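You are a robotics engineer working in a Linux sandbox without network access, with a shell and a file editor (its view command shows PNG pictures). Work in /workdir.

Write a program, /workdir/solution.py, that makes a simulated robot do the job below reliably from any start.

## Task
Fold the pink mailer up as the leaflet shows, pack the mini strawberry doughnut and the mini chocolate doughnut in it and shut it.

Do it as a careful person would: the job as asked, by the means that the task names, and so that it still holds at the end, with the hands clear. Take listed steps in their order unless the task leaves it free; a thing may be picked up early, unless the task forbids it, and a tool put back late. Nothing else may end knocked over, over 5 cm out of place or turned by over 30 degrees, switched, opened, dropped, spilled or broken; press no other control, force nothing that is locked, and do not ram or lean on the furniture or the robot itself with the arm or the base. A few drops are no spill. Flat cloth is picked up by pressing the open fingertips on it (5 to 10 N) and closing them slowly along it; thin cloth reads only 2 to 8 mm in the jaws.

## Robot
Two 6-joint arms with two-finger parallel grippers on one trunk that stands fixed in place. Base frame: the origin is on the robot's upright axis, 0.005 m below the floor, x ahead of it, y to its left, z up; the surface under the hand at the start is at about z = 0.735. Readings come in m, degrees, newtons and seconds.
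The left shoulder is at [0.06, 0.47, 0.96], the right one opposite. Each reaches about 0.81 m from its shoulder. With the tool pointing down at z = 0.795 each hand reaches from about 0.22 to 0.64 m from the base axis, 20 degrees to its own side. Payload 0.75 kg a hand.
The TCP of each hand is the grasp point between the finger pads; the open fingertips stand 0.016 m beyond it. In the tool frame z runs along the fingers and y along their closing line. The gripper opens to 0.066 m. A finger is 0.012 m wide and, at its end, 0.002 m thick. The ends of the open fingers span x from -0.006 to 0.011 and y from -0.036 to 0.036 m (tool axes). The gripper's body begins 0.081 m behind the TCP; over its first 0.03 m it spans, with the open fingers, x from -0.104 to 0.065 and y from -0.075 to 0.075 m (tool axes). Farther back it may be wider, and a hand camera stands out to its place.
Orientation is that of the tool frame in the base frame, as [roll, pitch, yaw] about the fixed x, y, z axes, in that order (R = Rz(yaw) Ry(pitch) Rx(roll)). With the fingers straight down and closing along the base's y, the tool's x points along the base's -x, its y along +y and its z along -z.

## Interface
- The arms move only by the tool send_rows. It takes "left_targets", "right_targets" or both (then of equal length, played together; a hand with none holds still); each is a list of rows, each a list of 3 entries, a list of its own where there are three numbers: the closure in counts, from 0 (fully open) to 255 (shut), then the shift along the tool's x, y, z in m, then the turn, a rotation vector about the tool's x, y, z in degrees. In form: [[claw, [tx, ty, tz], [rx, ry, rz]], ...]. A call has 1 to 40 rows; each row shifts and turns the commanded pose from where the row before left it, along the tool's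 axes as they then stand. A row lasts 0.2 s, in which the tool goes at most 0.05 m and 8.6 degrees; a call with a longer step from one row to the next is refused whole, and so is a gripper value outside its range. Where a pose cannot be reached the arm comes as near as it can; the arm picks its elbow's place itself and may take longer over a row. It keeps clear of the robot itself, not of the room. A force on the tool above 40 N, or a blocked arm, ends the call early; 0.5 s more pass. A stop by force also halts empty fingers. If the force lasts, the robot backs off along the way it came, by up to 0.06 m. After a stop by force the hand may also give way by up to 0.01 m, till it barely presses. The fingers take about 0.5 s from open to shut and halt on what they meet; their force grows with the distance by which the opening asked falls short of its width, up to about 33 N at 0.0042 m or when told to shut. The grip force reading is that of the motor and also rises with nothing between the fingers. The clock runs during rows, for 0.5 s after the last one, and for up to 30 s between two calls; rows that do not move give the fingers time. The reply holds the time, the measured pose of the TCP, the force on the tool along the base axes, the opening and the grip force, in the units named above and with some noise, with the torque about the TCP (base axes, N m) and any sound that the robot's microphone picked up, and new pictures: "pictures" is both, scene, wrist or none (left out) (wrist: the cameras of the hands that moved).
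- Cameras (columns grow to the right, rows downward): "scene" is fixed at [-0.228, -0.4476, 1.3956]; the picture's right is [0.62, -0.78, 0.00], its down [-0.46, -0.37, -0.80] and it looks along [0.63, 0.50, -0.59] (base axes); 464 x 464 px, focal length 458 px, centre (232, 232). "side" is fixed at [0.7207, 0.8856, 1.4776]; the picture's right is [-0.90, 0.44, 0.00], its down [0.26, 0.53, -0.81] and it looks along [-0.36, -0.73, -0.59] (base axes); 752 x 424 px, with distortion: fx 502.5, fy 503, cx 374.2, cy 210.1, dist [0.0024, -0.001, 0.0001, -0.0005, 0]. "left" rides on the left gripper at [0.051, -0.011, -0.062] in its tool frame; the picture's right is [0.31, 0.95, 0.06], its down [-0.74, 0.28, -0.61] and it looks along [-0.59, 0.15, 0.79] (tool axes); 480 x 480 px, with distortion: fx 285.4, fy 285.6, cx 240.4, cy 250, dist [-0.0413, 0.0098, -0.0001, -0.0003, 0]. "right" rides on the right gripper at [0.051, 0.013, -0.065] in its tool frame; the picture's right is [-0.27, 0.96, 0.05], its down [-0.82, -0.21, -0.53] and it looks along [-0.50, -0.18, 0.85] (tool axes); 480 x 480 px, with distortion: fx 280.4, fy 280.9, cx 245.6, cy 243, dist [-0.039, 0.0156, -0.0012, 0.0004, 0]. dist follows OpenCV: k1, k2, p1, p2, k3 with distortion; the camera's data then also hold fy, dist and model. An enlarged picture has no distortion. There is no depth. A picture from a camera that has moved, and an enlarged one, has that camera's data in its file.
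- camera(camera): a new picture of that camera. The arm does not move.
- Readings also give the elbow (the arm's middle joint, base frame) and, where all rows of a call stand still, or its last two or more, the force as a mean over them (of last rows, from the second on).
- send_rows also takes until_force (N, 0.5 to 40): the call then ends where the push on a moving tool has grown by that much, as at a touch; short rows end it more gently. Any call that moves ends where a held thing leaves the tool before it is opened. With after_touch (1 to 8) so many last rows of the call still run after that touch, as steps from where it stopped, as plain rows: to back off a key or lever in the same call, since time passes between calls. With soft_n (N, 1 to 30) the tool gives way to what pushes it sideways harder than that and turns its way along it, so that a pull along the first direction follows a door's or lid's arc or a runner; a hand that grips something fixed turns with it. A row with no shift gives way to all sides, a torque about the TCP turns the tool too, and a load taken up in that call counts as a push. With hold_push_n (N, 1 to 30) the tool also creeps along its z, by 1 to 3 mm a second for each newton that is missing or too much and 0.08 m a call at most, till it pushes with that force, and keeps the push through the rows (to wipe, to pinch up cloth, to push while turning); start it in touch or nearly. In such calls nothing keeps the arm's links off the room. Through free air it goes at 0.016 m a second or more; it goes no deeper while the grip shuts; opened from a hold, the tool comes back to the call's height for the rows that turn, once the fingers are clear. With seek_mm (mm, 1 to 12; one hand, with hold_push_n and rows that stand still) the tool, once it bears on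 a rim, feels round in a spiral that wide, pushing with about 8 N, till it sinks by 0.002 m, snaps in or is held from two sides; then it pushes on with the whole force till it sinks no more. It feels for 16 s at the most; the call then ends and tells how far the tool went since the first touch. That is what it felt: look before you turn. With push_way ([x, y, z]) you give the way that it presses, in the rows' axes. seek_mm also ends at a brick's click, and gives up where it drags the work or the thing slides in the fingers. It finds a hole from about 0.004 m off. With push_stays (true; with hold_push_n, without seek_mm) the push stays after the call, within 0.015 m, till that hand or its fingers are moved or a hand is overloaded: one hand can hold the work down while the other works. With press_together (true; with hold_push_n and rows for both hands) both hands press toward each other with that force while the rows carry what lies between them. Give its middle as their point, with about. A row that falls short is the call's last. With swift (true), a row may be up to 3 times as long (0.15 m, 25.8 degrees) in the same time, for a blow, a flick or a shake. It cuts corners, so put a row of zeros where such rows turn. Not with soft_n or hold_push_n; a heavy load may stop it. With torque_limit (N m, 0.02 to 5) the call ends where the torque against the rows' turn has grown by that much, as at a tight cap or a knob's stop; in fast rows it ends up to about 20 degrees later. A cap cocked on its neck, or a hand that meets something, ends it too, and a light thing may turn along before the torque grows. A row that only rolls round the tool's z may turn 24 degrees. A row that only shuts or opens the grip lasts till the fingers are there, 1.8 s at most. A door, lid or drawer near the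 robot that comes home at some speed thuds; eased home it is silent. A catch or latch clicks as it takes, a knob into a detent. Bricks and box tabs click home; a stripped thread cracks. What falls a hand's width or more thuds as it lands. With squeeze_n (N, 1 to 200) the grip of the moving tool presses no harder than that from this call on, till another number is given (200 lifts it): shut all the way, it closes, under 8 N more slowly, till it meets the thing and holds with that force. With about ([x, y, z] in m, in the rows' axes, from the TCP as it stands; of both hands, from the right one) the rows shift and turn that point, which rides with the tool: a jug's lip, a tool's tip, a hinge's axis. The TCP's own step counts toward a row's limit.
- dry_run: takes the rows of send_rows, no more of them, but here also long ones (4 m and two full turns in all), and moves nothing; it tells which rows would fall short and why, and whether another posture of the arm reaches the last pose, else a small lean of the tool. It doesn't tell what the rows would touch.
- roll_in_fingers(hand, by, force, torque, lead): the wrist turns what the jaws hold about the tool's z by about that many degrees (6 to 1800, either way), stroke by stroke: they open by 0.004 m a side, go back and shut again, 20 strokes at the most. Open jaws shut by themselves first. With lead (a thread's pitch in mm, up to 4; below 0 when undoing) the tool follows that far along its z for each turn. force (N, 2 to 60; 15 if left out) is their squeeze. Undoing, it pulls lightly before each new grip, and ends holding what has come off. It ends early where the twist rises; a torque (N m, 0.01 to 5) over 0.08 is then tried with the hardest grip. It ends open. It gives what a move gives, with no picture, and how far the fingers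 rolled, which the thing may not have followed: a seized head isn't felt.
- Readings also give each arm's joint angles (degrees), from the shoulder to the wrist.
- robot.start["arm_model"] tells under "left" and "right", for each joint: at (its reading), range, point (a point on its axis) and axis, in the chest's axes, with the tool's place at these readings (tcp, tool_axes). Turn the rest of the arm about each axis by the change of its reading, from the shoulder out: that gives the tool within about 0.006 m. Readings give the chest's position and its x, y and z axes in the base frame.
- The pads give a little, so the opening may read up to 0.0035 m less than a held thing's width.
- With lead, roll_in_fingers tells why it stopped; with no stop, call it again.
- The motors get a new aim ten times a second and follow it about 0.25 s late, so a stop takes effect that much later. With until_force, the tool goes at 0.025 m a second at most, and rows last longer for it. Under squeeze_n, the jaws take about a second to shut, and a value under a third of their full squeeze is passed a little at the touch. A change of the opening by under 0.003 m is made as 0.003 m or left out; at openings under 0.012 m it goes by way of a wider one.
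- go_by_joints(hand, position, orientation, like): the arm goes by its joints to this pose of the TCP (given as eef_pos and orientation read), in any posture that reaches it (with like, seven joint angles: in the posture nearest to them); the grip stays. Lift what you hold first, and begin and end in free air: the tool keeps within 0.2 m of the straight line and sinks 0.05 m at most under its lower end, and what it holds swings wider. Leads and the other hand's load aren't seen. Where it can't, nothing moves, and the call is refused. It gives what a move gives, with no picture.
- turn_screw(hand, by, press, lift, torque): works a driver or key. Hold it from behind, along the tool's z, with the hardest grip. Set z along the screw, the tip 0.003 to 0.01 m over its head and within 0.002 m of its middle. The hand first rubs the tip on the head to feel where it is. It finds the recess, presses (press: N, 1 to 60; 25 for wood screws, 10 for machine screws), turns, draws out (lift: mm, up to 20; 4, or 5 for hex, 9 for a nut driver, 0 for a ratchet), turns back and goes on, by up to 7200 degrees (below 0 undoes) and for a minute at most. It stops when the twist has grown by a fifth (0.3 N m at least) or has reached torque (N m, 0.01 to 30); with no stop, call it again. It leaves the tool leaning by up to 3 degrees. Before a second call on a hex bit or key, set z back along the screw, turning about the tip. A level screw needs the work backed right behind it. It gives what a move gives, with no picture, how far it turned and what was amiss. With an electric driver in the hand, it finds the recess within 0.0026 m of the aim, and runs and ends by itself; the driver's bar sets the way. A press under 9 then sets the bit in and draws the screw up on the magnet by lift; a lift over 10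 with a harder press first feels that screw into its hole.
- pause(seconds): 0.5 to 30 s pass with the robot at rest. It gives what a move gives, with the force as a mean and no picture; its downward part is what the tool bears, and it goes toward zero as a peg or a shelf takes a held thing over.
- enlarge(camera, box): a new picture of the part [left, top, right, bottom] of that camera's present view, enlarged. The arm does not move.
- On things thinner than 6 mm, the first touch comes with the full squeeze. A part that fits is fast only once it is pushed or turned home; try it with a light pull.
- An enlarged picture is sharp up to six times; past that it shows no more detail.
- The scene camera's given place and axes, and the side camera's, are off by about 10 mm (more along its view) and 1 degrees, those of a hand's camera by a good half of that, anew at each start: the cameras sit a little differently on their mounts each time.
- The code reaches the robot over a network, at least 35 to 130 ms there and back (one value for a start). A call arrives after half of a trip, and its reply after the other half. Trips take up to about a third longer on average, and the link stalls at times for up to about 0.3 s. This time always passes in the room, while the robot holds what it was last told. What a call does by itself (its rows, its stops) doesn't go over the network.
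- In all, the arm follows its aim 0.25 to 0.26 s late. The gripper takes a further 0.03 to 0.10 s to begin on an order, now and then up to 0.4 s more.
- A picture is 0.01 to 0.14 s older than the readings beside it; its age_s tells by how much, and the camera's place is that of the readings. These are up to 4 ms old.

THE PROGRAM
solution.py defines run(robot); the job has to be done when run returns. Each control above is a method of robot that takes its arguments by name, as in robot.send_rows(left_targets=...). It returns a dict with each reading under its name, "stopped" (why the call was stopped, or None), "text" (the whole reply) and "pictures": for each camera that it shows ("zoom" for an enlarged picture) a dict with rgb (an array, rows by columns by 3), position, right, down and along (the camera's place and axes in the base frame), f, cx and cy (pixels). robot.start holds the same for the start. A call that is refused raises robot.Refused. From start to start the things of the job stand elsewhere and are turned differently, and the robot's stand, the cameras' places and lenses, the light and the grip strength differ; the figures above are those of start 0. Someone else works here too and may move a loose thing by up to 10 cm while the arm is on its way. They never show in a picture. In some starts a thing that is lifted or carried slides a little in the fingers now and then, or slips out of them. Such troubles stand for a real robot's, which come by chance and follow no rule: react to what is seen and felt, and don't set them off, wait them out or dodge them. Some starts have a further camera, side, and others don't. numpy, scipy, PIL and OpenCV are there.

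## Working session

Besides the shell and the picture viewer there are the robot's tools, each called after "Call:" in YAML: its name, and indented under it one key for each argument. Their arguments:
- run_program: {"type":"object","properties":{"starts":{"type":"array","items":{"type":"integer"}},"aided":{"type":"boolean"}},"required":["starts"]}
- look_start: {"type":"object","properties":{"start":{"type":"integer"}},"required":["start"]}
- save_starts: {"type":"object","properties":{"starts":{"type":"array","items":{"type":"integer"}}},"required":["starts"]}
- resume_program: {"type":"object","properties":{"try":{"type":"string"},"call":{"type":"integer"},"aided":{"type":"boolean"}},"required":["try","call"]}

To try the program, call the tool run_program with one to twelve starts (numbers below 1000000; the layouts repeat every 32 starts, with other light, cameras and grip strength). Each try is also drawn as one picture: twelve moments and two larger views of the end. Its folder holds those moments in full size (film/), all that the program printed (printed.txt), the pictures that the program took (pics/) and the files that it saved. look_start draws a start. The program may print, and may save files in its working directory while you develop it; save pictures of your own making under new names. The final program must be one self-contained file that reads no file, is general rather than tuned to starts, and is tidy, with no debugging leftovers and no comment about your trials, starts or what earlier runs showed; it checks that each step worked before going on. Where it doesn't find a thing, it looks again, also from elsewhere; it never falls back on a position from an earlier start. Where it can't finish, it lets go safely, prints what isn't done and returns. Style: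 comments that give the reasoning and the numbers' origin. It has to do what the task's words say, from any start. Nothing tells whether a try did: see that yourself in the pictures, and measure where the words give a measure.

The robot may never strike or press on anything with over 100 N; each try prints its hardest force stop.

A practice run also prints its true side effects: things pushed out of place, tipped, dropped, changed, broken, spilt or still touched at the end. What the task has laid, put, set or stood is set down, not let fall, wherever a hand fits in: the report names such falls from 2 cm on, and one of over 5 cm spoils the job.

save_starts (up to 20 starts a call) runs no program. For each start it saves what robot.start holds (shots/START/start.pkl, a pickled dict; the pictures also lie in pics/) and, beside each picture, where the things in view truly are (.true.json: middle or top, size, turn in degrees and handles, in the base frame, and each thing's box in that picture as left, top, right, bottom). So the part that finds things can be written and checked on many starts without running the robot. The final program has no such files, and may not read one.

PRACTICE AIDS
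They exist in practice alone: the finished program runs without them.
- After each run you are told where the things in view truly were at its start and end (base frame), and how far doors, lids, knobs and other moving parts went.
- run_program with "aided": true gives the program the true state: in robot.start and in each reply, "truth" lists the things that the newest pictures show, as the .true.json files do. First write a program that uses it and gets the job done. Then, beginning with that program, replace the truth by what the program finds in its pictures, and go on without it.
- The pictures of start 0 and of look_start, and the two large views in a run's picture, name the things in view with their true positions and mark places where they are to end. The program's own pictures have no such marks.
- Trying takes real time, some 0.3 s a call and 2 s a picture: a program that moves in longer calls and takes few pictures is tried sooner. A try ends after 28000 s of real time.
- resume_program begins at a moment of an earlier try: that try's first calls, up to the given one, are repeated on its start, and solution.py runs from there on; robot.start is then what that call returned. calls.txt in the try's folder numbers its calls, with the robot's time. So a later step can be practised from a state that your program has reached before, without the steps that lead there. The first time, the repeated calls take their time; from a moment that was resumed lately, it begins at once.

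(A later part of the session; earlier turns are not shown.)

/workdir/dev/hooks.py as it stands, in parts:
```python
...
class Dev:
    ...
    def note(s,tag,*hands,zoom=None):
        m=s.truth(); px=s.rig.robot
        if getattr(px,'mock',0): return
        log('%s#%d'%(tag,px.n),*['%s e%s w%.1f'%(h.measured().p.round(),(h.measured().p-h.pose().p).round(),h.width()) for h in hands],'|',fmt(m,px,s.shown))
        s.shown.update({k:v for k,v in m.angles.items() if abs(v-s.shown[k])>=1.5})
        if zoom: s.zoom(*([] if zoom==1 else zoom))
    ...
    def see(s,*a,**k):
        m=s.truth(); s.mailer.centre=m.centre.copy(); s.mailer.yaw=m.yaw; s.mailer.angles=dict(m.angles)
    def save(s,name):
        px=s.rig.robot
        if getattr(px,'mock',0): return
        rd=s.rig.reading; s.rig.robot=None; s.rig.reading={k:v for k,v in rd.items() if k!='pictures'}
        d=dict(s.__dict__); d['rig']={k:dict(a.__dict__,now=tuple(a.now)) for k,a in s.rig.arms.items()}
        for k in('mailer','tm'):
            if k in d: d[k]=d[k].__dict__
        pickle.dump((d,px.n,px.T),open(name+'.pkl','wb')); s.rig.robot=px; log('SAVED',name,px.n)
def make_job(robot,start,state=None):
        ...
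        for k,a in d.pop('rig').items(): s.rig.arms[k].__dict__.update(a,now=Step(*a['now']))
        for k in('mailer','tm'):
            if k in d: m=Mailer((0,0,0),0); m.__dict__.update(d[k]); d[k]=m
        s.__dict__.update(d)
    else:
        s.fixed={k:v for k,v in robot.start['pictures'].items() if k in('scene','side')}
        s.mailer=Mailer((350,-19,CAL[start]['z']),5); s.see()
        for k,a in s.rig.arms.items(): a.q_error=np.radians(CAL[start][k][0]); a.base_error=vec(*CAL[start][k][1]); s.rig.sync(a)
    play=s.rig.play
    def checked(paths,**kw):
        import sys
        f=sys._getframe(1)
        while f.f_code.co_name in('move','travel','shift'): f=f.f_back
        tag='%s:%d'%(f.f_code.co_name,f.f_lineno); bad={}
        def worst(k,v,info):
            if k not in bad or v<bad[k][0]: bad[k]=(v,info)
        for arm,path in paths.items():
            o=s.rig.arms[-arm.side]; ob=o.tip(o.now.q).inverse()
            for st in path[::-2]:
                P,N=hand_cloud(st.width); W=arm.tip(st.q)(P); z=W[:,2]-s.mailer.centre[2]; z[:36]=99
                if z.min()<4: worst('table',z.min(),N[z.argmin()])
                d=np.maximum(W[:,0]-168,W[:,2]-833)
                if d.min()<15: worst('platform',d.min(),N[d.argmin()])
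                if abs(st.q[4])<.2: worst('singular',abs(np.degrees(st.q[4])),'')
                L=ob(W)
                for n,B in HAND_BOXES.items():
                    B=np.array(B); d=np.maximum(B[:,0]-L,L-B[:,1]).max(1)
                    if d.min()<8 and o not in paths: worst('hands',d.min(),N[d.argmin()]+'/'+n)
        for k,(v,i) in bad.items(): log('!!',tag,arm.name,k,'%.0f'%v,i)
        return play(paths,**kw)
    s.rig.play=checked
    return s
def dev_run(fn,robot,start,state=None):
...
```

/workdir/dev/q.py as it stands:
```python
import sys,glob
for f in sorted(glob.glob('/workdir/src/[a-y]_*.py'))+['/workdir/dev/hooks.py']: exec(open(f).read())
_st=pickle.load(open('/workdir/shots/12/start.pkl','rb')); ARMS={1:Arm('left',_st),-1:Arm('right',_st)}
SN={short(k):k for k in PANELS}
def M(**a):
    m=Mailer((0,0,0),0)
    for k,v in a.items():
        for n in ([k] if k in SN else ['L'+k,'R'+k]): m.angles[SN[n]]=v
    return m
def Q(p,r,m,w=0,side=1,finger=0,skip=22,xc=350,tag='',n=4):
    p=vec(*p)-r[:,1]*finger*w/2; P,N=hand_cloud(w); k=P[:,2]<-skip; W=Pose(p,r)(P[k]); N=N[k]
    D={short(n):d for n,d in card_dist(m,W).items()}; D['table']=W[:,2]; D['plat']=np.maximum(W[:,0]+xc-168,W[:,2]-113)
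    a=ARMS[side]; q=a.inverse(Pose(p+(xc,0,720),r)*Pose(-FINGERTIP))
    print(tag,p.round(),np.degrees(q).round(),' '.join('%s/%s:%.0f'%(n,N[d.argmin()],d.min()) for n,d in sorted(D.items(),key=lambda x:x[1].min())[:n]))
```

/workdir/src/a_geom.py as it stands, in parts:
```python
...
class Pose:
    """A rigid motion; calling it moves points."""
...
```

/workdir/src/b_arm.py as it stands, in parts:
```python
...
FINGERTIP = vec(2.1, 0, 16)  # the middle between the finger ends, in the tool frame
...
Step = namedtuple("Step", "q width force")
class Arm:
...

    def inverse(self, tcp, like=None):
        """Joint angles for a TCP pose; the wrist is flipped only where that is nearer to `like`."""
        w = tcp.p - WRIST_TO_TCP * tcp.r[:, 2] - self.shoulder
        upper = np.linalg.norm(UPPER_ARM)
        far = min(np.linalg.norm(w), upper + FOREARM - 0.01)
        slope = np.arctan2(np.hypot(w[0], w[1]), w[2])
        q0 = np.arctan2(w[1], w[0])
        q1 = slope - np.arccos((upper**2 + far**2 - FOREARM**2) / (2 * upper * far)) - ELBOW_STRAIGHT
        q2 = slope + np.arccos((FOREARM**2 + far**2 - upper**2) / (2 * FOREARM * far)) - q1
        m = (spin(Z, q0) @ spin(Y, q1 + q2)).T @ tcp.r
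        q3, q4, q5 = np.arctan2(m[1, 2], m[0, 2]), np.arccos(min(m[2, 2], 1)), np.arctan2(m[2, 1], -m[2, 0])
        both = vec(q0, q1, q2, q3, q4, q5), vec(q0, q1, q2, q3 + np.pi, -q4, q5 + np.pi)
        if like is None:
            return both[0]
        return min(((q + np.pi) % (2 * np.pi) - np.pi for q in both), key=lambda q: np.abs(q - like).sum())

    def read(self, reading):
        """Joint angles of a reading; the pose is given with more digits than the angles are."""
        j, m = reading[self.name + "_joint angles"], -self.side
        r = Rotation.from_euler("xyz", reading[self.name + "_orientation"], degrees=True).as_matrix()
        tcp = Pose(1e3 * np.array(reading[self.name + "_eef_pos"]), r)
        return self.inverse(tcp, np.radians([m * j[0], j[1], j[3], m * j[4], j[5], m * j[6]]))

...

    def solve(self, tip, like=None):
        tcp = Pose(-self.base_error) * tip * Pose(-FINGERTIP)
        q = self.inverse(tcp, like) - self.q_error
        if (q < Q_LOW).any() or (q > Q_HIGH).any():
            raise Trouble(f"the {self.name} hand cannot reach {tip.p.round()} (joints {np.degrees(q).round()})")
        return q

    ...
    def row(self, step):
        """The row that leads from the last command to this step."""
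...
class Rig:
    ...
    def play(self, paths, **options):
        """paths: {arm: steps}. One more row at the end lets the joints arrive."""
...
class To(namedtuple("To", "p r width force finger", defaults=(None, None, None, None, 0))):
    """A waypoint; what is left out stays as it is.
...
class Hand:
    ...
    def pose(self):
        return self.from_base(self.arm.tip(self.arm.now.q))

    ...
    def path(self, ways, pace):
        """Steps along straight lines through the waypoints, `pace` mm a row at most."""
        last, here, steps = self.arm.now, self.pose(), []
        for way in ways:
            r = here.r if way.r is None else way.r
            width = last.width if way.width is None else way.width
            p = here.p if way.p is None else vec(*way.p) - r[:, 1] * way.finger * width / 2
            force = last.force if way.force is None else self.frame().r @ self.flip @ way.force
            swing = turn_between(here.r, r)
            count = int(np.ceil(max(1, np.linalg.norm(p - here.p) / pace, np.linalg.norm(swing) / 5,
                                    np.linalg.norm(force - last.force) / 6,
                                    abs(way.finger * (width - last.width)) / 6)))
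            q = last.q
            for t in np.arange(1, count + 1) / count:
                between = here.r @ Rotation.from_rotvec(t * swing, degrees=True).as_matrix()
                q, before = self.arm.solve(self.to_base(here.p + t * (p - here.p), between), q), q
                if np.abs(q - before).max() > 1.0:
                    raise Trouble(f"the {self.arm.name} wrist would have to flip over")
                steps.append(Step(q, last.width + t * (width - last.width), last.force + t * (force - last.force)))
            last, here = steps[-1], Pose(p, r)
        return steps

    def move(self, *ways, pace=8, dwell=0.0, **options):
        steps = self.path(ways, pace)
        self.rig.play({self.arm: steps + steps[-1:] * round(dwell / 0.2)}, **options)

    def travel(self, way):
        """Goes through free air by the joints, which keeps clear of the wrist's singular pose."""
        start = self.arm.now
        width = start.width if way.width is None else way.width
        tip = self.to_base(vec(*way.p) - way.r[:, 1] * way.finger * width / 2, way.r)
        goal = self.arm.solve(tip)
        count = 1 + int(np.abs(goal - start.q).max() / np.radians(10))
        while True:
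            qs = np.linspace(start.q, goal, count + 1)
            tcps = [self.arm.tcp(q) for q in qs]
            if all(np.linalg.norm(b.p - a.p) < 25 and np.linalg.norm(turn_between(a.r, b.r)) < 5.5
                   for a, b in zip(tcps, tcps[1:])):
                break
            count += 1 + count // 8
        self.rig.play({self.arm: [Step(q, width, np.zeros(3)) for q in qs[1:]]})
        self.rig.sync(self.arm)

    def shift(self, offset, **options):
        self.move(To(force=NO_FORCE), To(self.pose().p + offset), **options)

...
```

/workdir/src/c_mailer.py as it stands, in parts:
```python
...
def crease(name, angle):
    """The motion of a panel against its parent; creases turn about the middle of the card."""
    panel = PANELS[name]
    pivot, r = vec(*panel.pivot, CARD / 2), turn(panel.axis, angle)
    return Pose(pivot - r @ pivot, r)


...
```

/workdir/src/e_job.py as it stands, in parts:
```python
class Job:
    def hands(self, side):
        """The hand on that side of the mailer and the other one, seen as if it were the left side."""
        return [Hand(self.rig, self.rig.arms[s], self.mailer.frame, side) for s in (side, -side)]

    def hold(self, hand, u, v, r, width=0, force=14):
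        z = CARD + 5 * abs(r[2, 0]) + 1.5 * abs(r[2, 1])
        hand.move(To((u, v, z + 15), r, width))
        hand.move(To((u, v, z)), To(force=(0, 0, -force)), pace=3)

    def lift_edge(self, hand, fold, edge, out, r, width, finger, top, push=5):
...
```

View /workdir/pics/leaf.png

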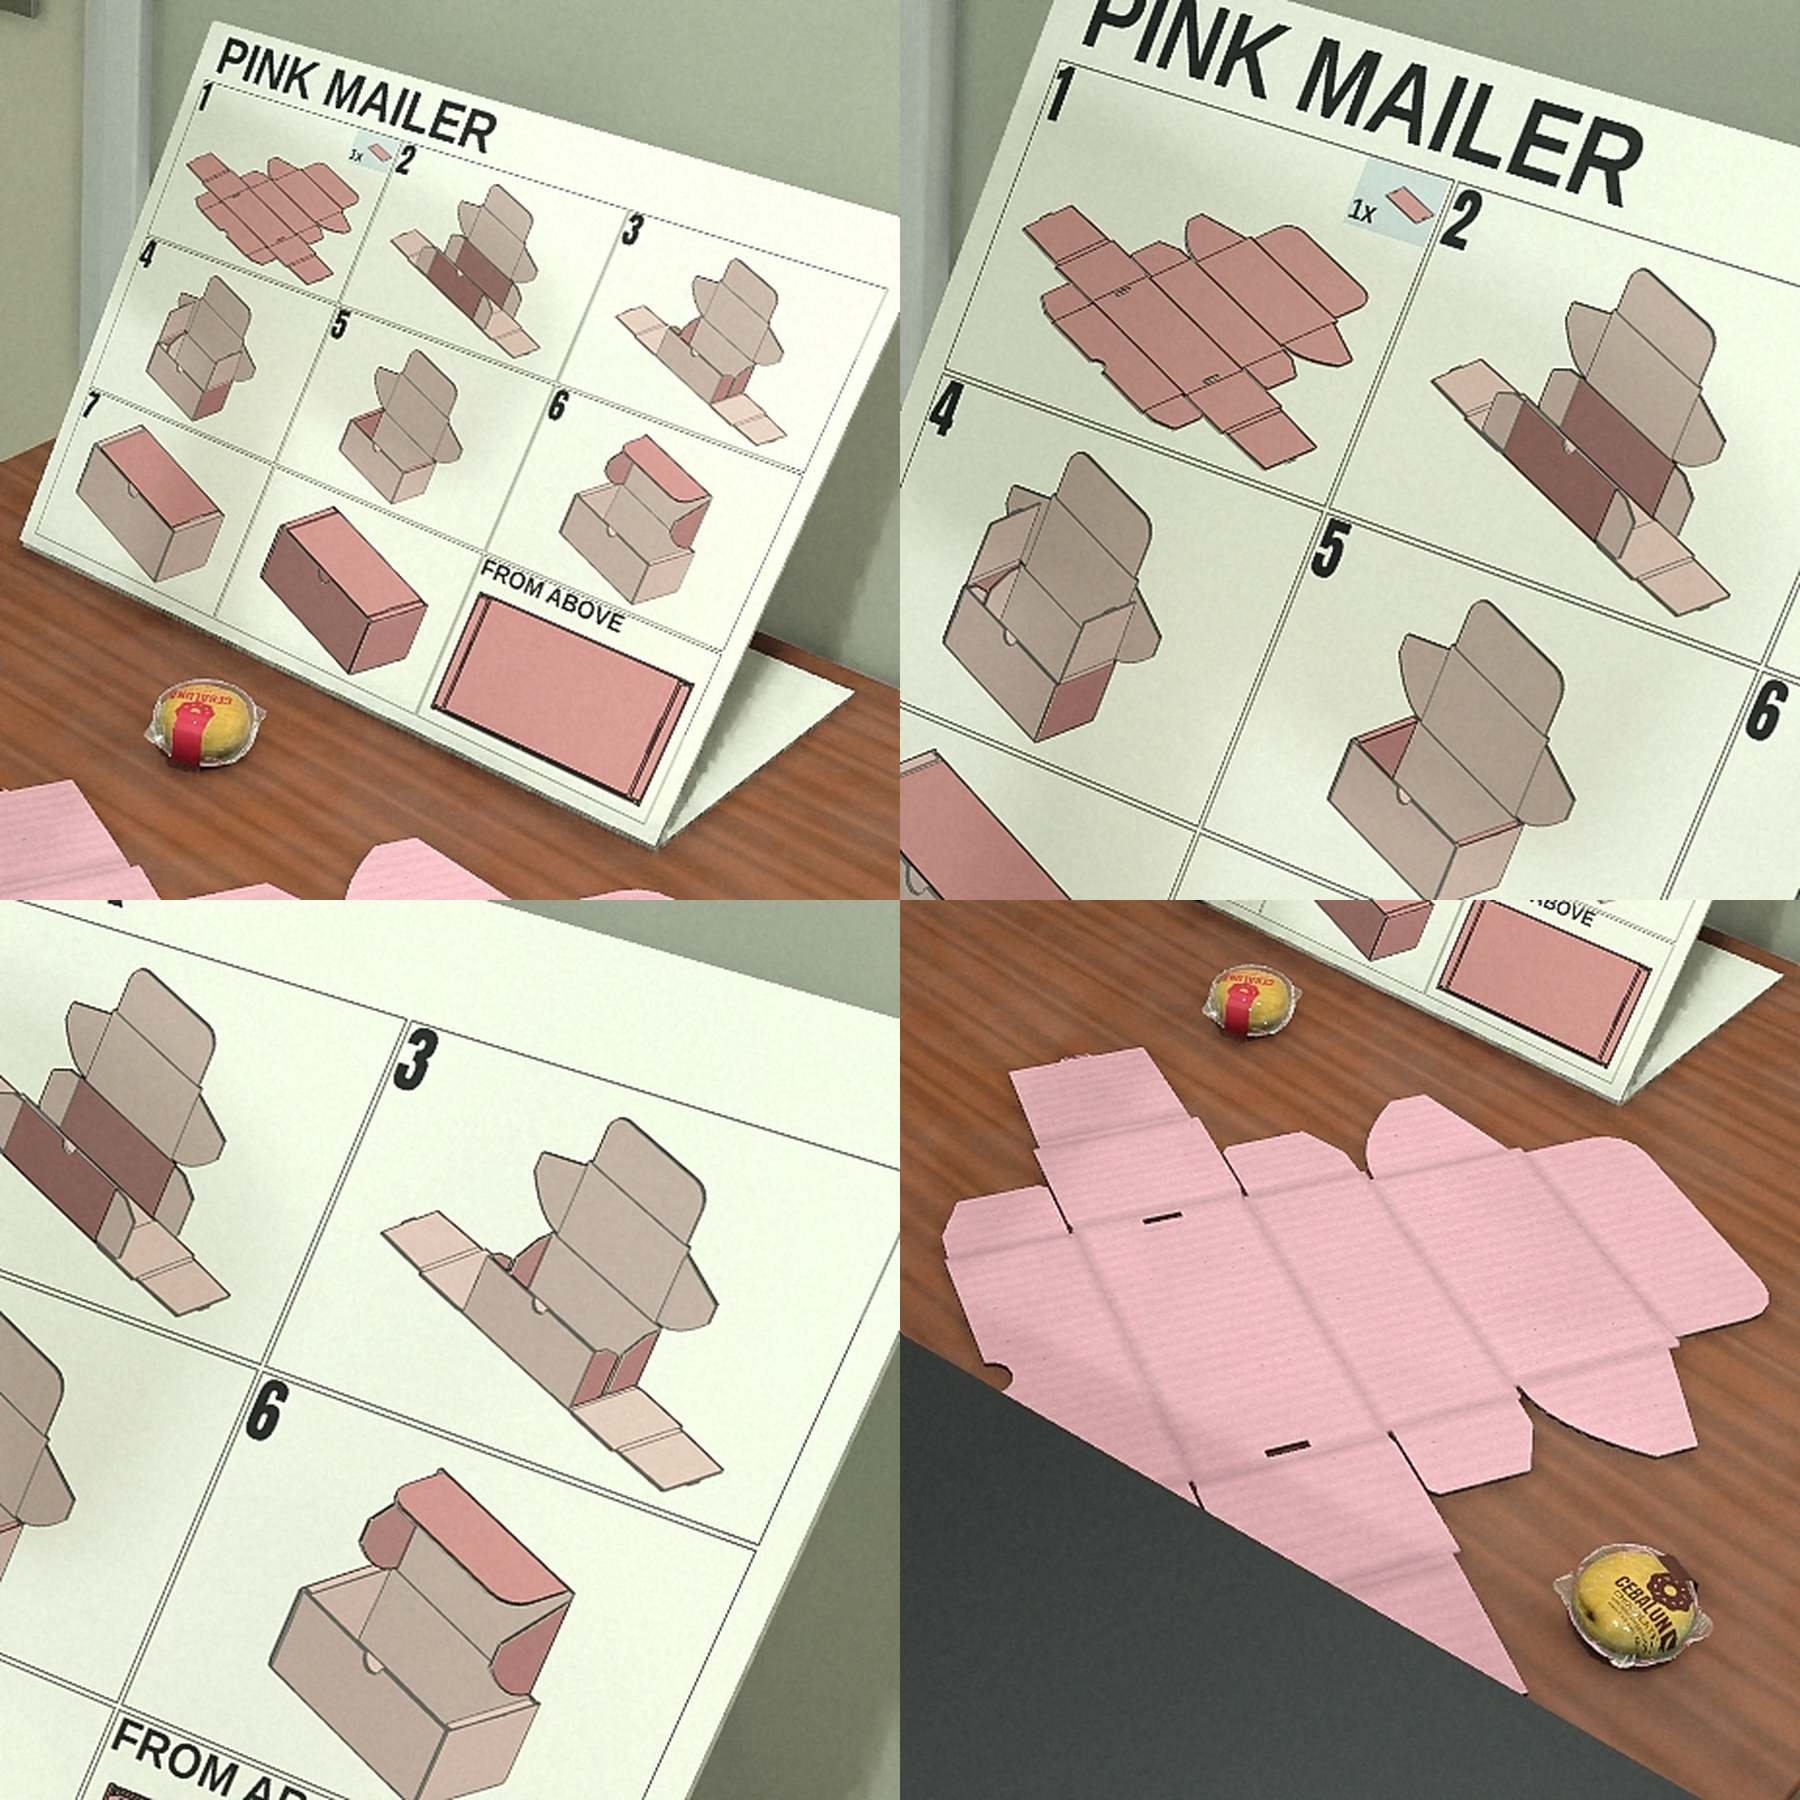

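View /workdir/start0/pics/000_side.png

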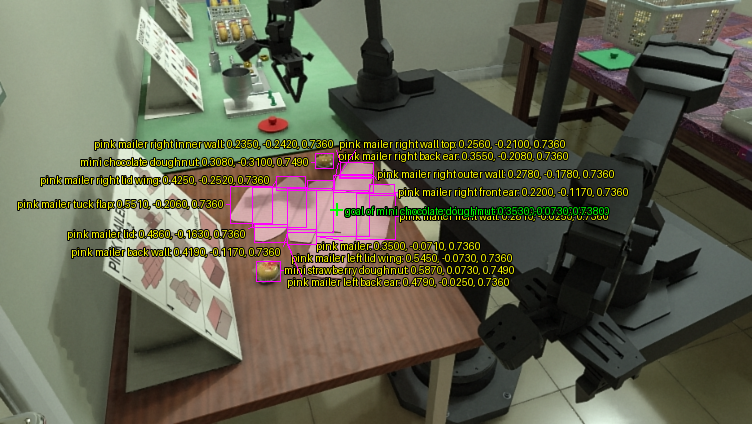

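```bash
cd /workdir && python3 -c "
import json
d=json.load(open('shots/12/pics/000_scene.true.json'))
for t in d['things']: print(json.dumps(t)[:420])
" ; cat dev/mock.py; cat runs/039_start12/log.txt | tail -30
```

```text
{"name": "pink mailer", "centre": [0.35, -0.019, 0.722], "size": [0.186, 0.095, 0.003], "yaw": -85.0, "tilt": 0, "foot_top_z": [0.72, 0.723], "box": [201, 252, 299, 312]}
{"name": "mini strawberry doughnut", "centre": [0.432, 0.297, 0.735], "size": [0.051, 0.051, 0.029], "yaw": 90.0, "tilt": 0, "foot_top_z": [0.72, 0.749], "box": [70, 302, 102, 328]}
{"name": "pink mailer inside", "top": [0.354, -0.019, 0.723], "size": [0.142, 0.068], "yaw": -85.0}
{"name": "mini chocolate doughnut", "centre": [0.451, -0.253, 0.735], "size": [0.051, 0.051, 0.029], "yaw": 1.0, "tilt": 0, "foot_top_z": [0.72, 0.749], "box": [291, 211, 311, 227]}
{"name": "pink mailer right outer wall", "centre": [0.36, -0.148, 0.722], "moves": "turns", "axis": [-1.0, -0.08, 0.0], "pivot": [0.357, -0.112, 0.722], "now": -0.0, "shut_open": [90.0, 0.0], "box": [268, 240, 322, 272]}
{"name": "pink mailer right front ear", "centre": [0.278, -0.136, 0.722], "handles": [[0.282, -0.15, 0.722]], "moves": "turns", "axis": [-1.0, -0.08, 0.0], "pivot": [0.274, -0.115, 0.722], "now": -0.0, "shut_open": [90.0, 0.0], "box": [299, 266, 328, 282]}
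{"name": "pink mailer right wall top", "centre": [0.363, -0.186, 0.722], "moves": "turns", "axis": [-1.0, -0.08, 0.0], "pivot": [0.363, -0.183, 0.722], "now": -0.0, "shut_open": [90.0, 0.0], "box": [291, 240, 322, 258]}
{"name": "pink mailer right inner wall", "centre": [0.366, -0.224, 0.722], "handles": [[0.369, -0.251, 0.722]], "moves": "turns", "axis": [-1.0, -0.08, 0.0], "pivot": [0.364, -0.19, 0.722], "now": -0.0, "shut_open": [90.0, 0.0], "box": [292, 230, 340, 257]}
{"name": "pink mailer left inner wall", "centre": [0.333, 0.186, 0.722], "handles": [[0.331, 0.213, 0.722]], "moves": "turns", "axis": [1.0, 0.08, 0.0], "pivot": [0.336, 0.152, 0.722], "now": -0.0, "shut_open": [90.0, 0.0], "box": [138, 304, 197, 350]}
{"name": "pink mailer left wall top", "centre": [0.336, 0.148, 0.722], "moves": "turns", "axis": [1.0, 0.08, 0.0], "pivot": [0.336, 0.145, 0.722], "now": -0.0, "shut_open": [90.0, 0.0], "box": [169, 303, 199, 331]}
{"name": "pink mailer right back ear", "centre": [0.44, -0.123, 0.722], "handles": [[0.437, -0.138, 0.722]], "moves": "turns", "axis": [-1.0, -0.08, 0.0], "pivot": [0.44, -0.102, 0.722], "now": 0.0, "shut_open": [90.0, 0.0], "box": [247, 235, 278, 252]}
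{"name": "pink mailer left outer wall", "centre": [0.339, 0.11, 0.722], "moves": "turns", "axis": [1.0, 0.08, 0.0], "pivot": [0.342, 0.074, 0.722], "now": -0.0, "shut_open": [90.0, 0.0], "box": [170, 286, 231, 331]}
{"name": "pink mailer front wall", "centre": [0.267, -0.026, 0.722], "moves": "turns", "axis": [-0.08, 1.0, 0.0], "pivot": [0.302, -0.023, 0.722], "now": -0.0, "shut_open": [90.0, 0.0], "box": [232, 273, 313, 319]}
{"name": "pink mailer left front ear", "centre": [0.26, 0.085, 0.722], "handles": [[0.262, 0.1, 0.722]], "moves": "turns", "axis": [1.0, 0.08, 0.0], "pivot": [0.259, 0.064, 0.722], "now": -0.0, "shut_open": [90.0, 0.0], "box": [217, 312, 241, 329]}
{"name": "pink mailer left back ear", "centre": [0.422, 0.098, 0.722], "handles": [[0.417, 0.112, 0.722]], "moves": "turns", "axis": [1.0, 0.08, 0.0], "pivot": [0.426, 0.077, 0.722], "now": 0.0, "shut_open": [90.0, 0.0], "box": [170, 269, 201, 294]}
{"name": "pink mailer back wall", "centre": [0.433, -0.012, 0.722], "moves": "turns", "axis": [0.08, -1.0, 0.0], "pivot": [0.397, -0.015, 0.722], "now": -0.0, "shut_open": [90.0, 0.0], "box": [183, 239, 266, 286]}
import os,pickle,numpy as np
os.chdir('/tmp'); exec(open('/workdir/solution.py').read())
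class Mock:
    start=pickle.load(open('/workdir/shots/12/start.pkl','rb')); Refused=RuntimeError
    def send_rows(s,**kw):
        for k in('left_targets','right_targets'):
            for r in kw.get(k,[]):
                if np.linalg.norm(r[1])>.05 or np.linalg.norm(r[2])>8.6: raise RuntimeError('long row %s'%r)
        return s.start
    def go_by_joints(s,**kw): return s.start
import sys; _out.append(sys.stdout); run(Mock())
loose #2 l at[ 1. 83. 28.] e[ 1.4  0.2 -0.5] w24.1
     box [ 2.7 -3.3  1.5] -86.0 0  Lin=58 Lout=85 Ltop=105
deep #3 l at[ 2. 79. 20.] e[ 1.6 -0.1  3.8] w34.4
     box [ 2.7 -3.3  1.5] -86.0 0  Lin=76 Lout=93 Ltop=85
close #7 l at[ 2. 79. 20.] e[ 1.6 -4.1  5. ] w24.1
     box [ 2.7 -3.3  1.5] -86.0 0  Lin=106 Lout=97 Ltop=60
  >> ['stopped in row 6 (left hand): the held thing left the tool; the commanded pose is now the measured one']
close #8 l at[ 2. 82. 20.] e[0. 0. 0.] w16.5
     box [ 2.7 -3.3  1.5] -86.0 0  Lin=117 Lout=97 Ltop=56
  >> ['heard: click', 'stopped in row 11 (left hand): the held thing left the tool; the commanded pose is now the measured one']
close #9 l at[ 5. 84. 26.] e[0. 0. 0.] w13.2
     box [ 3.6 -4.3  3.5] -87.0 1  Lin=104 Lout=95 Ltop=75 Rbe=1 Rfe=1 Rout=1
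close #11 l at[ 4. 83. 26.] e[ 3.7 -6.6 12. ] w8.4
     box [ 2.4 -7.2  1.5] -85.0 0  Lin=104 Lout=90 Ltop=77 Rbe=1 Rfe=1
open #13 l at[ 3. 84. 25.] e[ 3.5 -6.1 10.9] w16.2
     box [ 2.2 -9.2  1.5] -85.0 0  Lin=100 Lout=83 Ltop=77 Rbe=1 Rfe=1
open #14 l at[ 3. 84. 25.] e[ 3.5 -6.1 11. ] w40.3
     box [  2.1 -10.2   1.5] -85.0 0  Lin=89 Lout=73 Ltop=74 Rbe=1 Rfe=1
out #15 l at[  2.  87. 120.] e[ 2.3 -3.3 10.3] w40.3
     box [  0.8 -14.1   1.5] -84.0 0  Lin=67 Lout=56 Ltop=60 Rbe=1 Rfe=1
```

```bash
cd /workdir && cat > /tmp/t.py <<'E'
exec(open('/workdir/dev/q.py').read())
def QQ(p,r,m,w=0,finger=0,xc=370,tag='',skip=96):
    Q(p,r,m,w,1,finger,skip,xc,tag,3)
print('back grip')
for g,rr,v in((25,58,76),(30,58,78),(33,58,80)):
  for b in (70,90,130,136,140):
    T=crease('back',b); QQ(T((47.4+rr,v,1.35)),T.r@aim(-90-g,0,-90),M(back=b),3,tag='g%d b%d'%(g,b))
print('front, cam to robot/up')
for b,az,el in((0,-90,28),(30,-90,24),(60,-90,22),(90,-90,28)):
    T=crease('front',b); QQ(T((-47.4-55,88,0)),aim(az,el,-90-b*.8),M(back=80,front=b),66,1,tag='b%d'%b,skip=70)
for b in (90,110,120,130):
    T=crease('front',b); QQ(T((-47.4-58,78,1.35)),T.r@aim(-90+35,0,-90),M(back=80,front=b),3,tag='grip b%d'%b,skip=70)
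print('front, cam to hinge')
for b,az,el in((0,-110,28),(30,-100,24),(60,-90,22),(90,-90,28)):
    T=crease('front',b); QQ(T((-47.4-55,88,0)),aim(az,el,90-b*.8),M(back=80,front=b),66,-1,tag='b%d'%b,skip=70)
for b in (70,90,110,120,130,136):
    T=crease('front',b); QQ(T((-47.4-60,78,1.35)),T.r@aim(-90+30,0,90),M(back=80,front=b),3,tag='grip b%d'%b,skip=70)
E
python3 /tmp/t.py | sed 's/  */ /g; s/\. / /g'
```

```text
back grip
g25 b70 [67 76 56.] [-26 51 91 -88 61 116.] Lw/rail:8 Lbe/rail:47 table/rail:49
g25 b90 [47 76 59.] [ -29 45 104 -101 54 146.] Lw/rail:8 Lbe/rail:47 flap/brk:53
g25 b130 [10 76 46.] [ -37 45 121 -140 60 -147.] Lw/rail:8 table/rail:13 Lo/rail:19
g25 b136 [ 6 76 42.] [ -39 47 122 -145 64 -138.] table/rail:2 Lw/rail:8 Li/rail:12
g25 b140 [ 3 76 39.] [ -39 48 122 -147 66 -133.] table/rail:-6 Lw/rail:8 Li/rail:8
g30 b70 [67 78 56.] [-26 50 89 -81 59 111.] Lw/rail:4 flap/brk:42 Lbe/rail:52
g30 b90 [47 78 59.] [-30 43 104 -97 49 141.] Lw/rail:4 flap/brk:42 Lbe/rail:52
g30 b130 [10 78 46.] [ -40 43 123 -146 55 -145.] Lw/rail:4 table/rail:19 Lo/rail:26
g30 b136 [ 6 78 42.] [ -41 45 124 -151 59 -136.] Lw/rail:4 table/rail:8 Lo/rail:19
g30 b140 [ 3 78 39.] [ -42 46 124 -154 63 -130.] table/rail:-0 Lw/rail:4 Lo/rail:16
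g33 b70 [67 80 56.] [-27 49 88 -77 59 107.] Lw/rail:2 flap/brk:37 lid/brk:51
g33 b90 [47 80 59.] [-30 42 104 -93 46 137.] Lw/rail:2 flap/brk:37 lid/brk:51
g33 b130 [10 80 46.] [ -41 41 124 -149 52 -144.] Lw/rail:2 table/rail:23 Lo/rail:31
g33 b136 [ 6 80 42.] [ -42 43 125 -155 57 -134.] Lw/rail:2 table/rail:11 Lo/rail:24
g33 b140 [ 3 80 39.] [ -43 45 125 -158 60 -129.] Lw/rail:2 table/rail:3 Lo/rail:20
front, cam to robot/up
b0 [-102 73 29.] [ -45 41 129 -130 55 81.] table/rail:8 Lo/fing76:30 Li/rail:32
b30 [-82 76 55.] [ -41 39 128 -125 58 55.] table/rail:22 Lfe/fing76:37 Li/brk:38
b60 [-52 80 69.] [ -36 39 124 -119 59 26.] Li/brk:20 table/brk:21 Lfe/fing76:37
b90 [-17 83 65.] [ -34 38 118 -109 51 -7.] Li/brk:20 Lw/rail:21 table/brk:21
grip b90 [-47 78 59.] [ -39 34 122 -111 43 -28.] Li/brk:34 Lfe/fing76:35 table/brk:36
grip b110 [-28 78 56.] [-33 40 110 -89 52 -60.] Lw/rail:8 Li/brk:24 table/brk:25
grip b120 [-18 78 52.] [-31 45 103 -83 59 -72.] Lw/cam:14 Li/brk:17 table/brk:19
grip b130 [-10 78 46.] [-29 50 96 -79 66 -83.] Lw/cam:0 Li/brk:10 table/brk:12
front, cam to hinge
b0 [-108 73 29.] [ -39 44 118 -99 58 -110.] Li/rail:7 table/rail:8 Lo/fing76:10
b30 [-85 74 55.] [ -38 40 123 -110 59 -132.] table/rail:24 plat/brk:28 Lo/fing76:32
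b60 [-52 80 69.] [ -37 38 125 -119 59 -154.] Li/cam:37 Lt/cam:37 Lfe/fing76:37
b90 [-17 83 65.] [ -34 37 118 -109 51 172.] Lw/rail:21 Lfe/fing76:37 Li/cam:39
grip b70 [-68 78 58.] [ -45 35 132 -141 51 -167.] Lfe/cam:31 table/cam:33 plat/rail:34
grip b90 [-47 78 61.] [ -38 35 123 -115 49 157.] Lfe/cam:31 Lw/rail:42 Li/cam:43
grip b110 [-27 78 58.] [-33 41 111 -95 55 126.] Lw/rail:12 Lfe/cam:31 Li/cam:32
grip b120 [-17 78 53.] [-31 45 105 -89 61 113.] Lw/brk:10 Li/cam:25 Lt/cam:25
grip b130 [-9 78 47.] [-29 50 98 -85 66 102.] Lw/brk:2 Li/cam:17 Lt/cam:17
grip b136 [-4 78 43.] [-28 53 94 -83 70 95.] Lw/brk:1 Lbe/fing76:7 table/rail:9
```

```bash
cd /workdir && python3 - <<'E'
import re
s=open('src/b_arm.py').read()
s=s.replace('''    def inverse(self, tcp, like=None):
        """Joint angles for a TCP pose; the wrist is flipped only where that is nearer to `like`."""''','''    def inverse(self, tcp, flipped=False):
        """Joint angles for a TCP pose, with the wrist bent the usual way or flipped."""''')
s=s.replace('''        both = vec(q0, q1, q2, q3, q4, q5), vec(q0, q1, q2, q3 + np.pi, -q4, q5 + np.pi)
        if like is None:
            return both[0]
        return min(((q + np.pi) % (2 * np.pi) - np.pi for q in both), key=lambda q: np.abs(q - like).sum())
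''','''        if flipped:
            q3, q4, q5 = q3 - np.copysign(np.pi, q3), -q4, q5 - np.copysign(np.pi, q5)
        return vec(q0, q1, q2, q3, q4, q5)
''')
s=s.replace('''        j, m = reading[self.name + "_joint angles"], -self.side
        r = Rot''','''        r = Rot''')
s=s.replace('''np.radians([m * j[0], j[1], j[3], m * j[4], j[5], m * j[6]]))''','''flipped=reading[self.name + "_joint angles"][5] < 0)''')
s=s.replace('def solve(self, tip, like=None):','def solve(self, tip, flipped=False):').replace('self.inverse(tcp, like) - self','self.inverse(tcp, flipped) - self')
s=s.replace('between), q), q','between), q[4] < 0), q')
s=s.replace('def travel(self, way):','def travel(self, way, flipped=False):').replace('''        goal = self.arm.solve(tip)
''','''        goal = self.arm.solve(tip, flipped)
        if flipped != (start.q[4] < 0):
            self.arm.row(Step(goal, start.width, np.zeros(3)))
            self.rig.sync(self.arm)
            return
''')
open('src/b_arm.py','w').write(s)
s=open('dev/hooks.py').read()
s=s.replace('''        return play(paths,**kw)
    s.rig.play=checked
''','''        if not kw.pop('dry',0): return play(paths,**kw)
    s.rig.play=checked
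    sync=s.rig.sync
    def checked_sync(arm):
        q0=last.get(arm,arm.now.q)
        if q0[4]*arm.now.q[4]<0: checked({arm:[Step(q,arm.now.width,0) for q in np.linspace(q0,arm.now.q,21) if abs(q[4])>.2]},dry=1)
        last[arm]=arm.now.q; return sync(arm)
    s.rig.sync=checked_sync
''').replace('''    play=s.rig.play
''','''    play=s.rig.play; last={a:a.now.q for a in s.rig.arms.values()}
''').replace('''        for k,(v,i) in bad.items()''','''        for arm,path in paths.items(): last[arm]=path[-1].q
        for k,(v,i) in bad.items()''').replace("in('move','travel','shift')","in('move','travel','shift','checked_sync')")
open('dev/hooks.py','w').write(s)
s=open('dev/q.py').read()
s=s.replace("tag='',n=4):","tag='',n=4,flip=False):").replace("Pose(-FINGERTIP))","Pose(-FINGERTIP),flip)")
open('dev/q.py','w').write(s)
E
cat > dev/h2.py <<'E'
def raise_wall(j,wall,side,peak,carry=None):
    near,far=j.hands(side); s=1 if wall=='back' else -1; ear=(wall+' ear',1)
    u,v,r=(-28,20,aim(35,55,-20)) if wall=='back' else (0,-30,aim(90,70,90,16))
    far.travel(To((u,v,90),r,0)); j.hold(far,u,v,r)
    r=aim(-90,85,-90)
    near.travel(To((s*80,150,70),r,30,finger=1))
    j.lift_edge(near,lambda a:crease(ear,a),(s*80,EAR_END),(0,1),r,30,1,56); near.shift((0,20,70),pace=20); j.note('rest'); j.see()
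    def W(b,v=88,k=1,z=0,rr=55):
        T=crease(wall,b); az=-90-(0 if s>0 else 15*max(0,1-b/60))
        return To(T((s*(FLOOR_U+rr),v,z)),aim(az,np.interp(b,(0,45,90),(28,20,22)),-s*(90-b*.65)),66,T.r@Z*min(b/8,2.6)*k,s)
    near.travel(W(0,165,z=70),flipped=True)
    near.move(W(0,145,z=12),pace=15); near.move(W(0,142,z=2),W(0,93,z=2),pace=5); j.note('scoop',near)
    near.move(W(10),W(20),W(30),pace=4); j.note('up',near)
    near.move(W(45),W(60),W(75)); j.note('up',near)
    def G(b,w=0,k=1,v=79):
        T=crease(wall,b); r=T.r@aim(-90-s*28,0,-s*90)
        if w: return To(T((s*(FLOOR_U+58),v,0)),r,w,T.r@Z*2.5*k,s)
        return To(T((s*(FLOOR_U+58),v,CARD/2)),r,0,-2*k*Z)
    near.move(G(85,66),G(85,8)); near.move(G(85),dwell=.6); j.note('grip',near,zoom=1)
    far.shift((0,0,20)); far.move(To((-30,-60,110)),pace=20); far.travel(To((-40,-260,130),aim(90,75,90)))
    j.note('free',near); j.save('grip_'+wall)
    if carry:
        j.see(); keep=near.pose(); j.mailer.centre[:2]=carry; j.mailer.yaw=0; near.move(To(keep.p,keep.r)); j.note('carried',near)
    near.move(*[G(b) for b in np.linspace(90,peak,6)],dwell=6); j.note('over',near,zoom=1)
    near.move(*[G(b,k=(b-80)/50) for b in np.linspace(peak,80,6)]); j.note('back',near)
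    near.move(To(width=40),dwell=.4); near.shift(-near.pose().r[:,2]*90,pace=12); j.note('rest',near); j.see(); j.save(wall)
def exp(j):
    raise_wall(j,'back',1,136,(380,0))
    raise_wall(j,'front',1,122)
E
(cat dev/h2.py; echo "def run(robot): dev_run(exp,robot,12)") | dev/mk
```

```text
(no output)
```

Call:
run_program:
  starts: [12]
  aided: true

```text
start 12: the program ran to its end; ended at 149 s after 104 calls; force stops 0; side effects: none; picture: runs/040_start12/film.png
truly, at the start (base frame, m): pink mailer middle [0.35, -0.019, 0.722], turned -85.0 degrees; mini strawberry doughnut middle [0.432, 0.297, 0.735], turned 90.0 degrees; pink mailer inside top [0.354, -0.019, 0.723], turned -85.0 degrees; mini chocolate doughnut middle [0.451, -0.253, 0.735], turned 1.0 degrees; pink mailer right outer wall middle [0.36, -0.148, 0.722], turned to -0.0 degrees (shut 90.0, open 0.0); pink mailer right front ear middle [0.278, -0.136, 0.722], turned to -0.0 degrees (shut 90.0, open 0.0); pink mailer right wall top middle [0.363, -0.186, 0.722], turned to -0.0 degrees (shut 90.0, open 0.0); pink mailer right inner wall middle [0.366, -0.224, 0.722], turned to -0.0 degrees (shut 90.0, open 0.0); pink mailer left inner wall middle [0.333, 0.186, 0.722], turned to -0.0 degrees (shut 90.0, open 0.0); pink mailer left wall top middle [0.336, 0.148, 0.722], turned to -0.0 degrees (shut 90.0, open 0.0); pink mailer right back ear middle [0.44, -0.123, 0.722], turned to 0.0 degrees (shut 90.0, open 0.0); pink mailer left outer wall middle [0.339, 0.11, 0.722], turned to -0.0 degrees (shut 90.0, open 0.0); pink mailer front wall middle [0.267, -0.026, 0.722], turned to -0.0 degrees (shut 90.0, open 0.0); pink mailer left front ear middle [0.26,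 0.085, 0.722], turned to -0.0 degrees (shut 90.0, open 0.0); pink mailer left back ear middle [0.422, 0.098, 0.722], turned to 0.0 degrees (shut 90.0, open 0.0); pink mailer back wall middle [0.433, -0.012, 0.722], turned to -0.0 degrees (shut 90.0, open 0.0)
truly, at the end (base frame, m): pink mailer middle [0.382, 0.001, 0.722], turned -90.0 degrees; mini strawberry doughnut middle [0.432, 0.297, 0.735], turned 90.0 degrees; pink mailer inside top [0.386, 0.001, 0.723], turned -90.0 degrees; mini chocolate doughnut middle [0.451, -0.253, 0.735], turned 1.0 degrees; pink mailer left front ear middle [0.327, 0.111, 0.755], turned to 11.3 degrees (shut 90.0, open 0.0); pink mailer left wall top middle [0.383, 0.169, 0.722], turned to 1.2 degrees (shut 90.0, open 0.0); pink mailer left inner wall middle [0.383, 0.206, 0.723], turned to -0.0 degrees (shut 90.0, open 0.0); pink mailer left outer wall middle [0.383, 0.13, 0.722], turned to 0.0 degrees (shut 90.0, open 0.0); pink mailer right inner wall middle [0.381, -0.205, 0.723], turned to -0.0 degrees (shut 90.0, open 0.0); pink mailer left back ear middle [0.445, 0.111, 0.752], turned to 7.6 degrees (shut 90.0, open 0.0); pink mailer right wall top middle [0.381, -0.167, 0.722], turned to -0.0 degrees (shut 90.0, open 0.0); pink mailer front wall middle [0.323, 0.001, 0.755], turned to 70.1 degrees (shut 90.0, open 0.0); pink mailer left lid wing middle [0.49, 0.108, 0.821], turned to -1.5 degrees (shut 90.0, open 0.0); pink mailer right front ear middle [0.323, -0.11, 0.754], turned to 0.5 degrees (shut 90.0, open 0.0); pink mailer right outer wall middle [0.382, -0.128, 0.722], turned to 0.4 degrees (shut 90.0, open 0.0); pink mailer right lid wing middle [0.489, -0.108, 0.821], turned to 0.0 degrees (shut 90.0, open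 0.0)
truly, parts that move: pink mailer right outer wall turns from 90 (shut) to 0 (open) degrees: -0 at the start, -0 to 0.7 on the way, 0.4 at the end; pink mailer right front ear turns from 90 (shut) to 0 (open) degrees: -0 at the start, -0 to 0.5 on the way, 0.5 at the end; pink mailer right wall top turns from 90 (shut) to 0 (open) degrees: -0 at the start, -0 to -0 on the way, -0 at the end; pink mailer right inner wall turns from 90 (shut) to 0 (open) degrees: -0 at the start, -0 to -0 on the way, -0 at the end; pink mailer left inner wall turns from 90 (shut) to 0 (open) degrees: -0 at the start, -0 to -0 on the way, -0 at the end; pink mailer left wall top turns from 90 (shut) to 0 (open) degrees: -0 at the start, -0 to 1.3 on the way, 1.2 at the end; pink mailer right back ear turns from 90 (shut) to 0 (open) degrees: 0 at the start, -1.3 to 0 on the way, -1.2 at the end; pink mailer left outer wall turns from 90 (shut) to 0 (open) degrees: -0 at the start, -0.4 to 0.7 on the way, 0 at the end
```

```bash
cd /workdir && dev/last
```

```text
/workdir/runs/040_start12
lift#12 [81 105 33] e[1 5 -4] w31.1 | (349.8 -18.8 4.2) Lbe=46
rest#16 | (349.8 -18.8 4.2) Lbe=20
scoop#21 [106 79 31] e[4 2 0] w65.8 | (349.8 -18.8 4.3) Lbe=27
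up#24 [90 79 52] e[5 3 -4] w66.1 | (349.2 -18.8 4.2) tilt4 front=4 back=15 Lbe=25
up#27 [43 83 73] e[5 3 -2] w66.1 | (349.3 -18.8 4.2) tilt2 back=68
grip#31 [52 79 57] e[-0 0 -2] w2.0 | (349.5 -18.8 4.4) front=1 back=85 Lbe=6
free#39 [53 79 57] e[0 0 -2] w2.0 | (348.7 -18.2 4.0) 
SAVED grip_back 39
carried#42 [51 79 57] e[-2 0 -2] w2.0 | (375.5 0.4 -0.5) back=83
over#46 [6 79 41] e[0 0 -1] w2.0 | (377.3 0.4 -0.2) back=135 Lbe=-1
back#51 [58 80 57] e[0 1 -1] w2.0 | (380.1 0.3 -0.1) tilt1 back=80 Lbe=4
rest#55 [66 158 100] e[1 -0 -0] w39.8 | (380.4 0.3 -0.2) back=77 Lbe=8
SAVED back 55
lift#64 [-80 101 36] e[-0 1 -1] w30.8 | (380.5 -0.3 0.2) back=57 Lfe=52
rest#68 | (380.5 -0.3 0.2) Lfe=23
scoop#73 [-103 80 30] e[4 2 -1] w65.8 | (380.5 -0.2 0.2) Lfe=29
up#76 [-86 78 49] e[1 3 -8] w66.1 | (381.3 0.0 -0.3) front=23
up#79 [-37 84 65] e[1 4 -9] w66.1 | (386.1 -2.0 -4.1) front=60 Lfe=26
grip#83 [-48 79 58] e[4 0 -1] w2.8 | (385.2 -1.2 -3.4) front=79 Lfe=4
free#91 [-51 79 59] e[2 -0 -0] w2.5 | (383.7 -0.0 -1.2) front=81 Lfe=7 Lw=-2
SAVED grip_front 91
over#95 [-16 78 51] e[1 -1 1] w2.5 | (380.8 0.8 -0.7) front=120 Lfe=3
back#100 [-56 79 58] e[2 -0 -0] w2.5 | (382.2 0.8 -0.3) front=79 back=59 Lfe=7
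rest#104 [-64 157 99] e[1 -2 -1] w40.3 | (382.0 0.7 -0.3) front=70 Lfe=11
SAVED front 104
```

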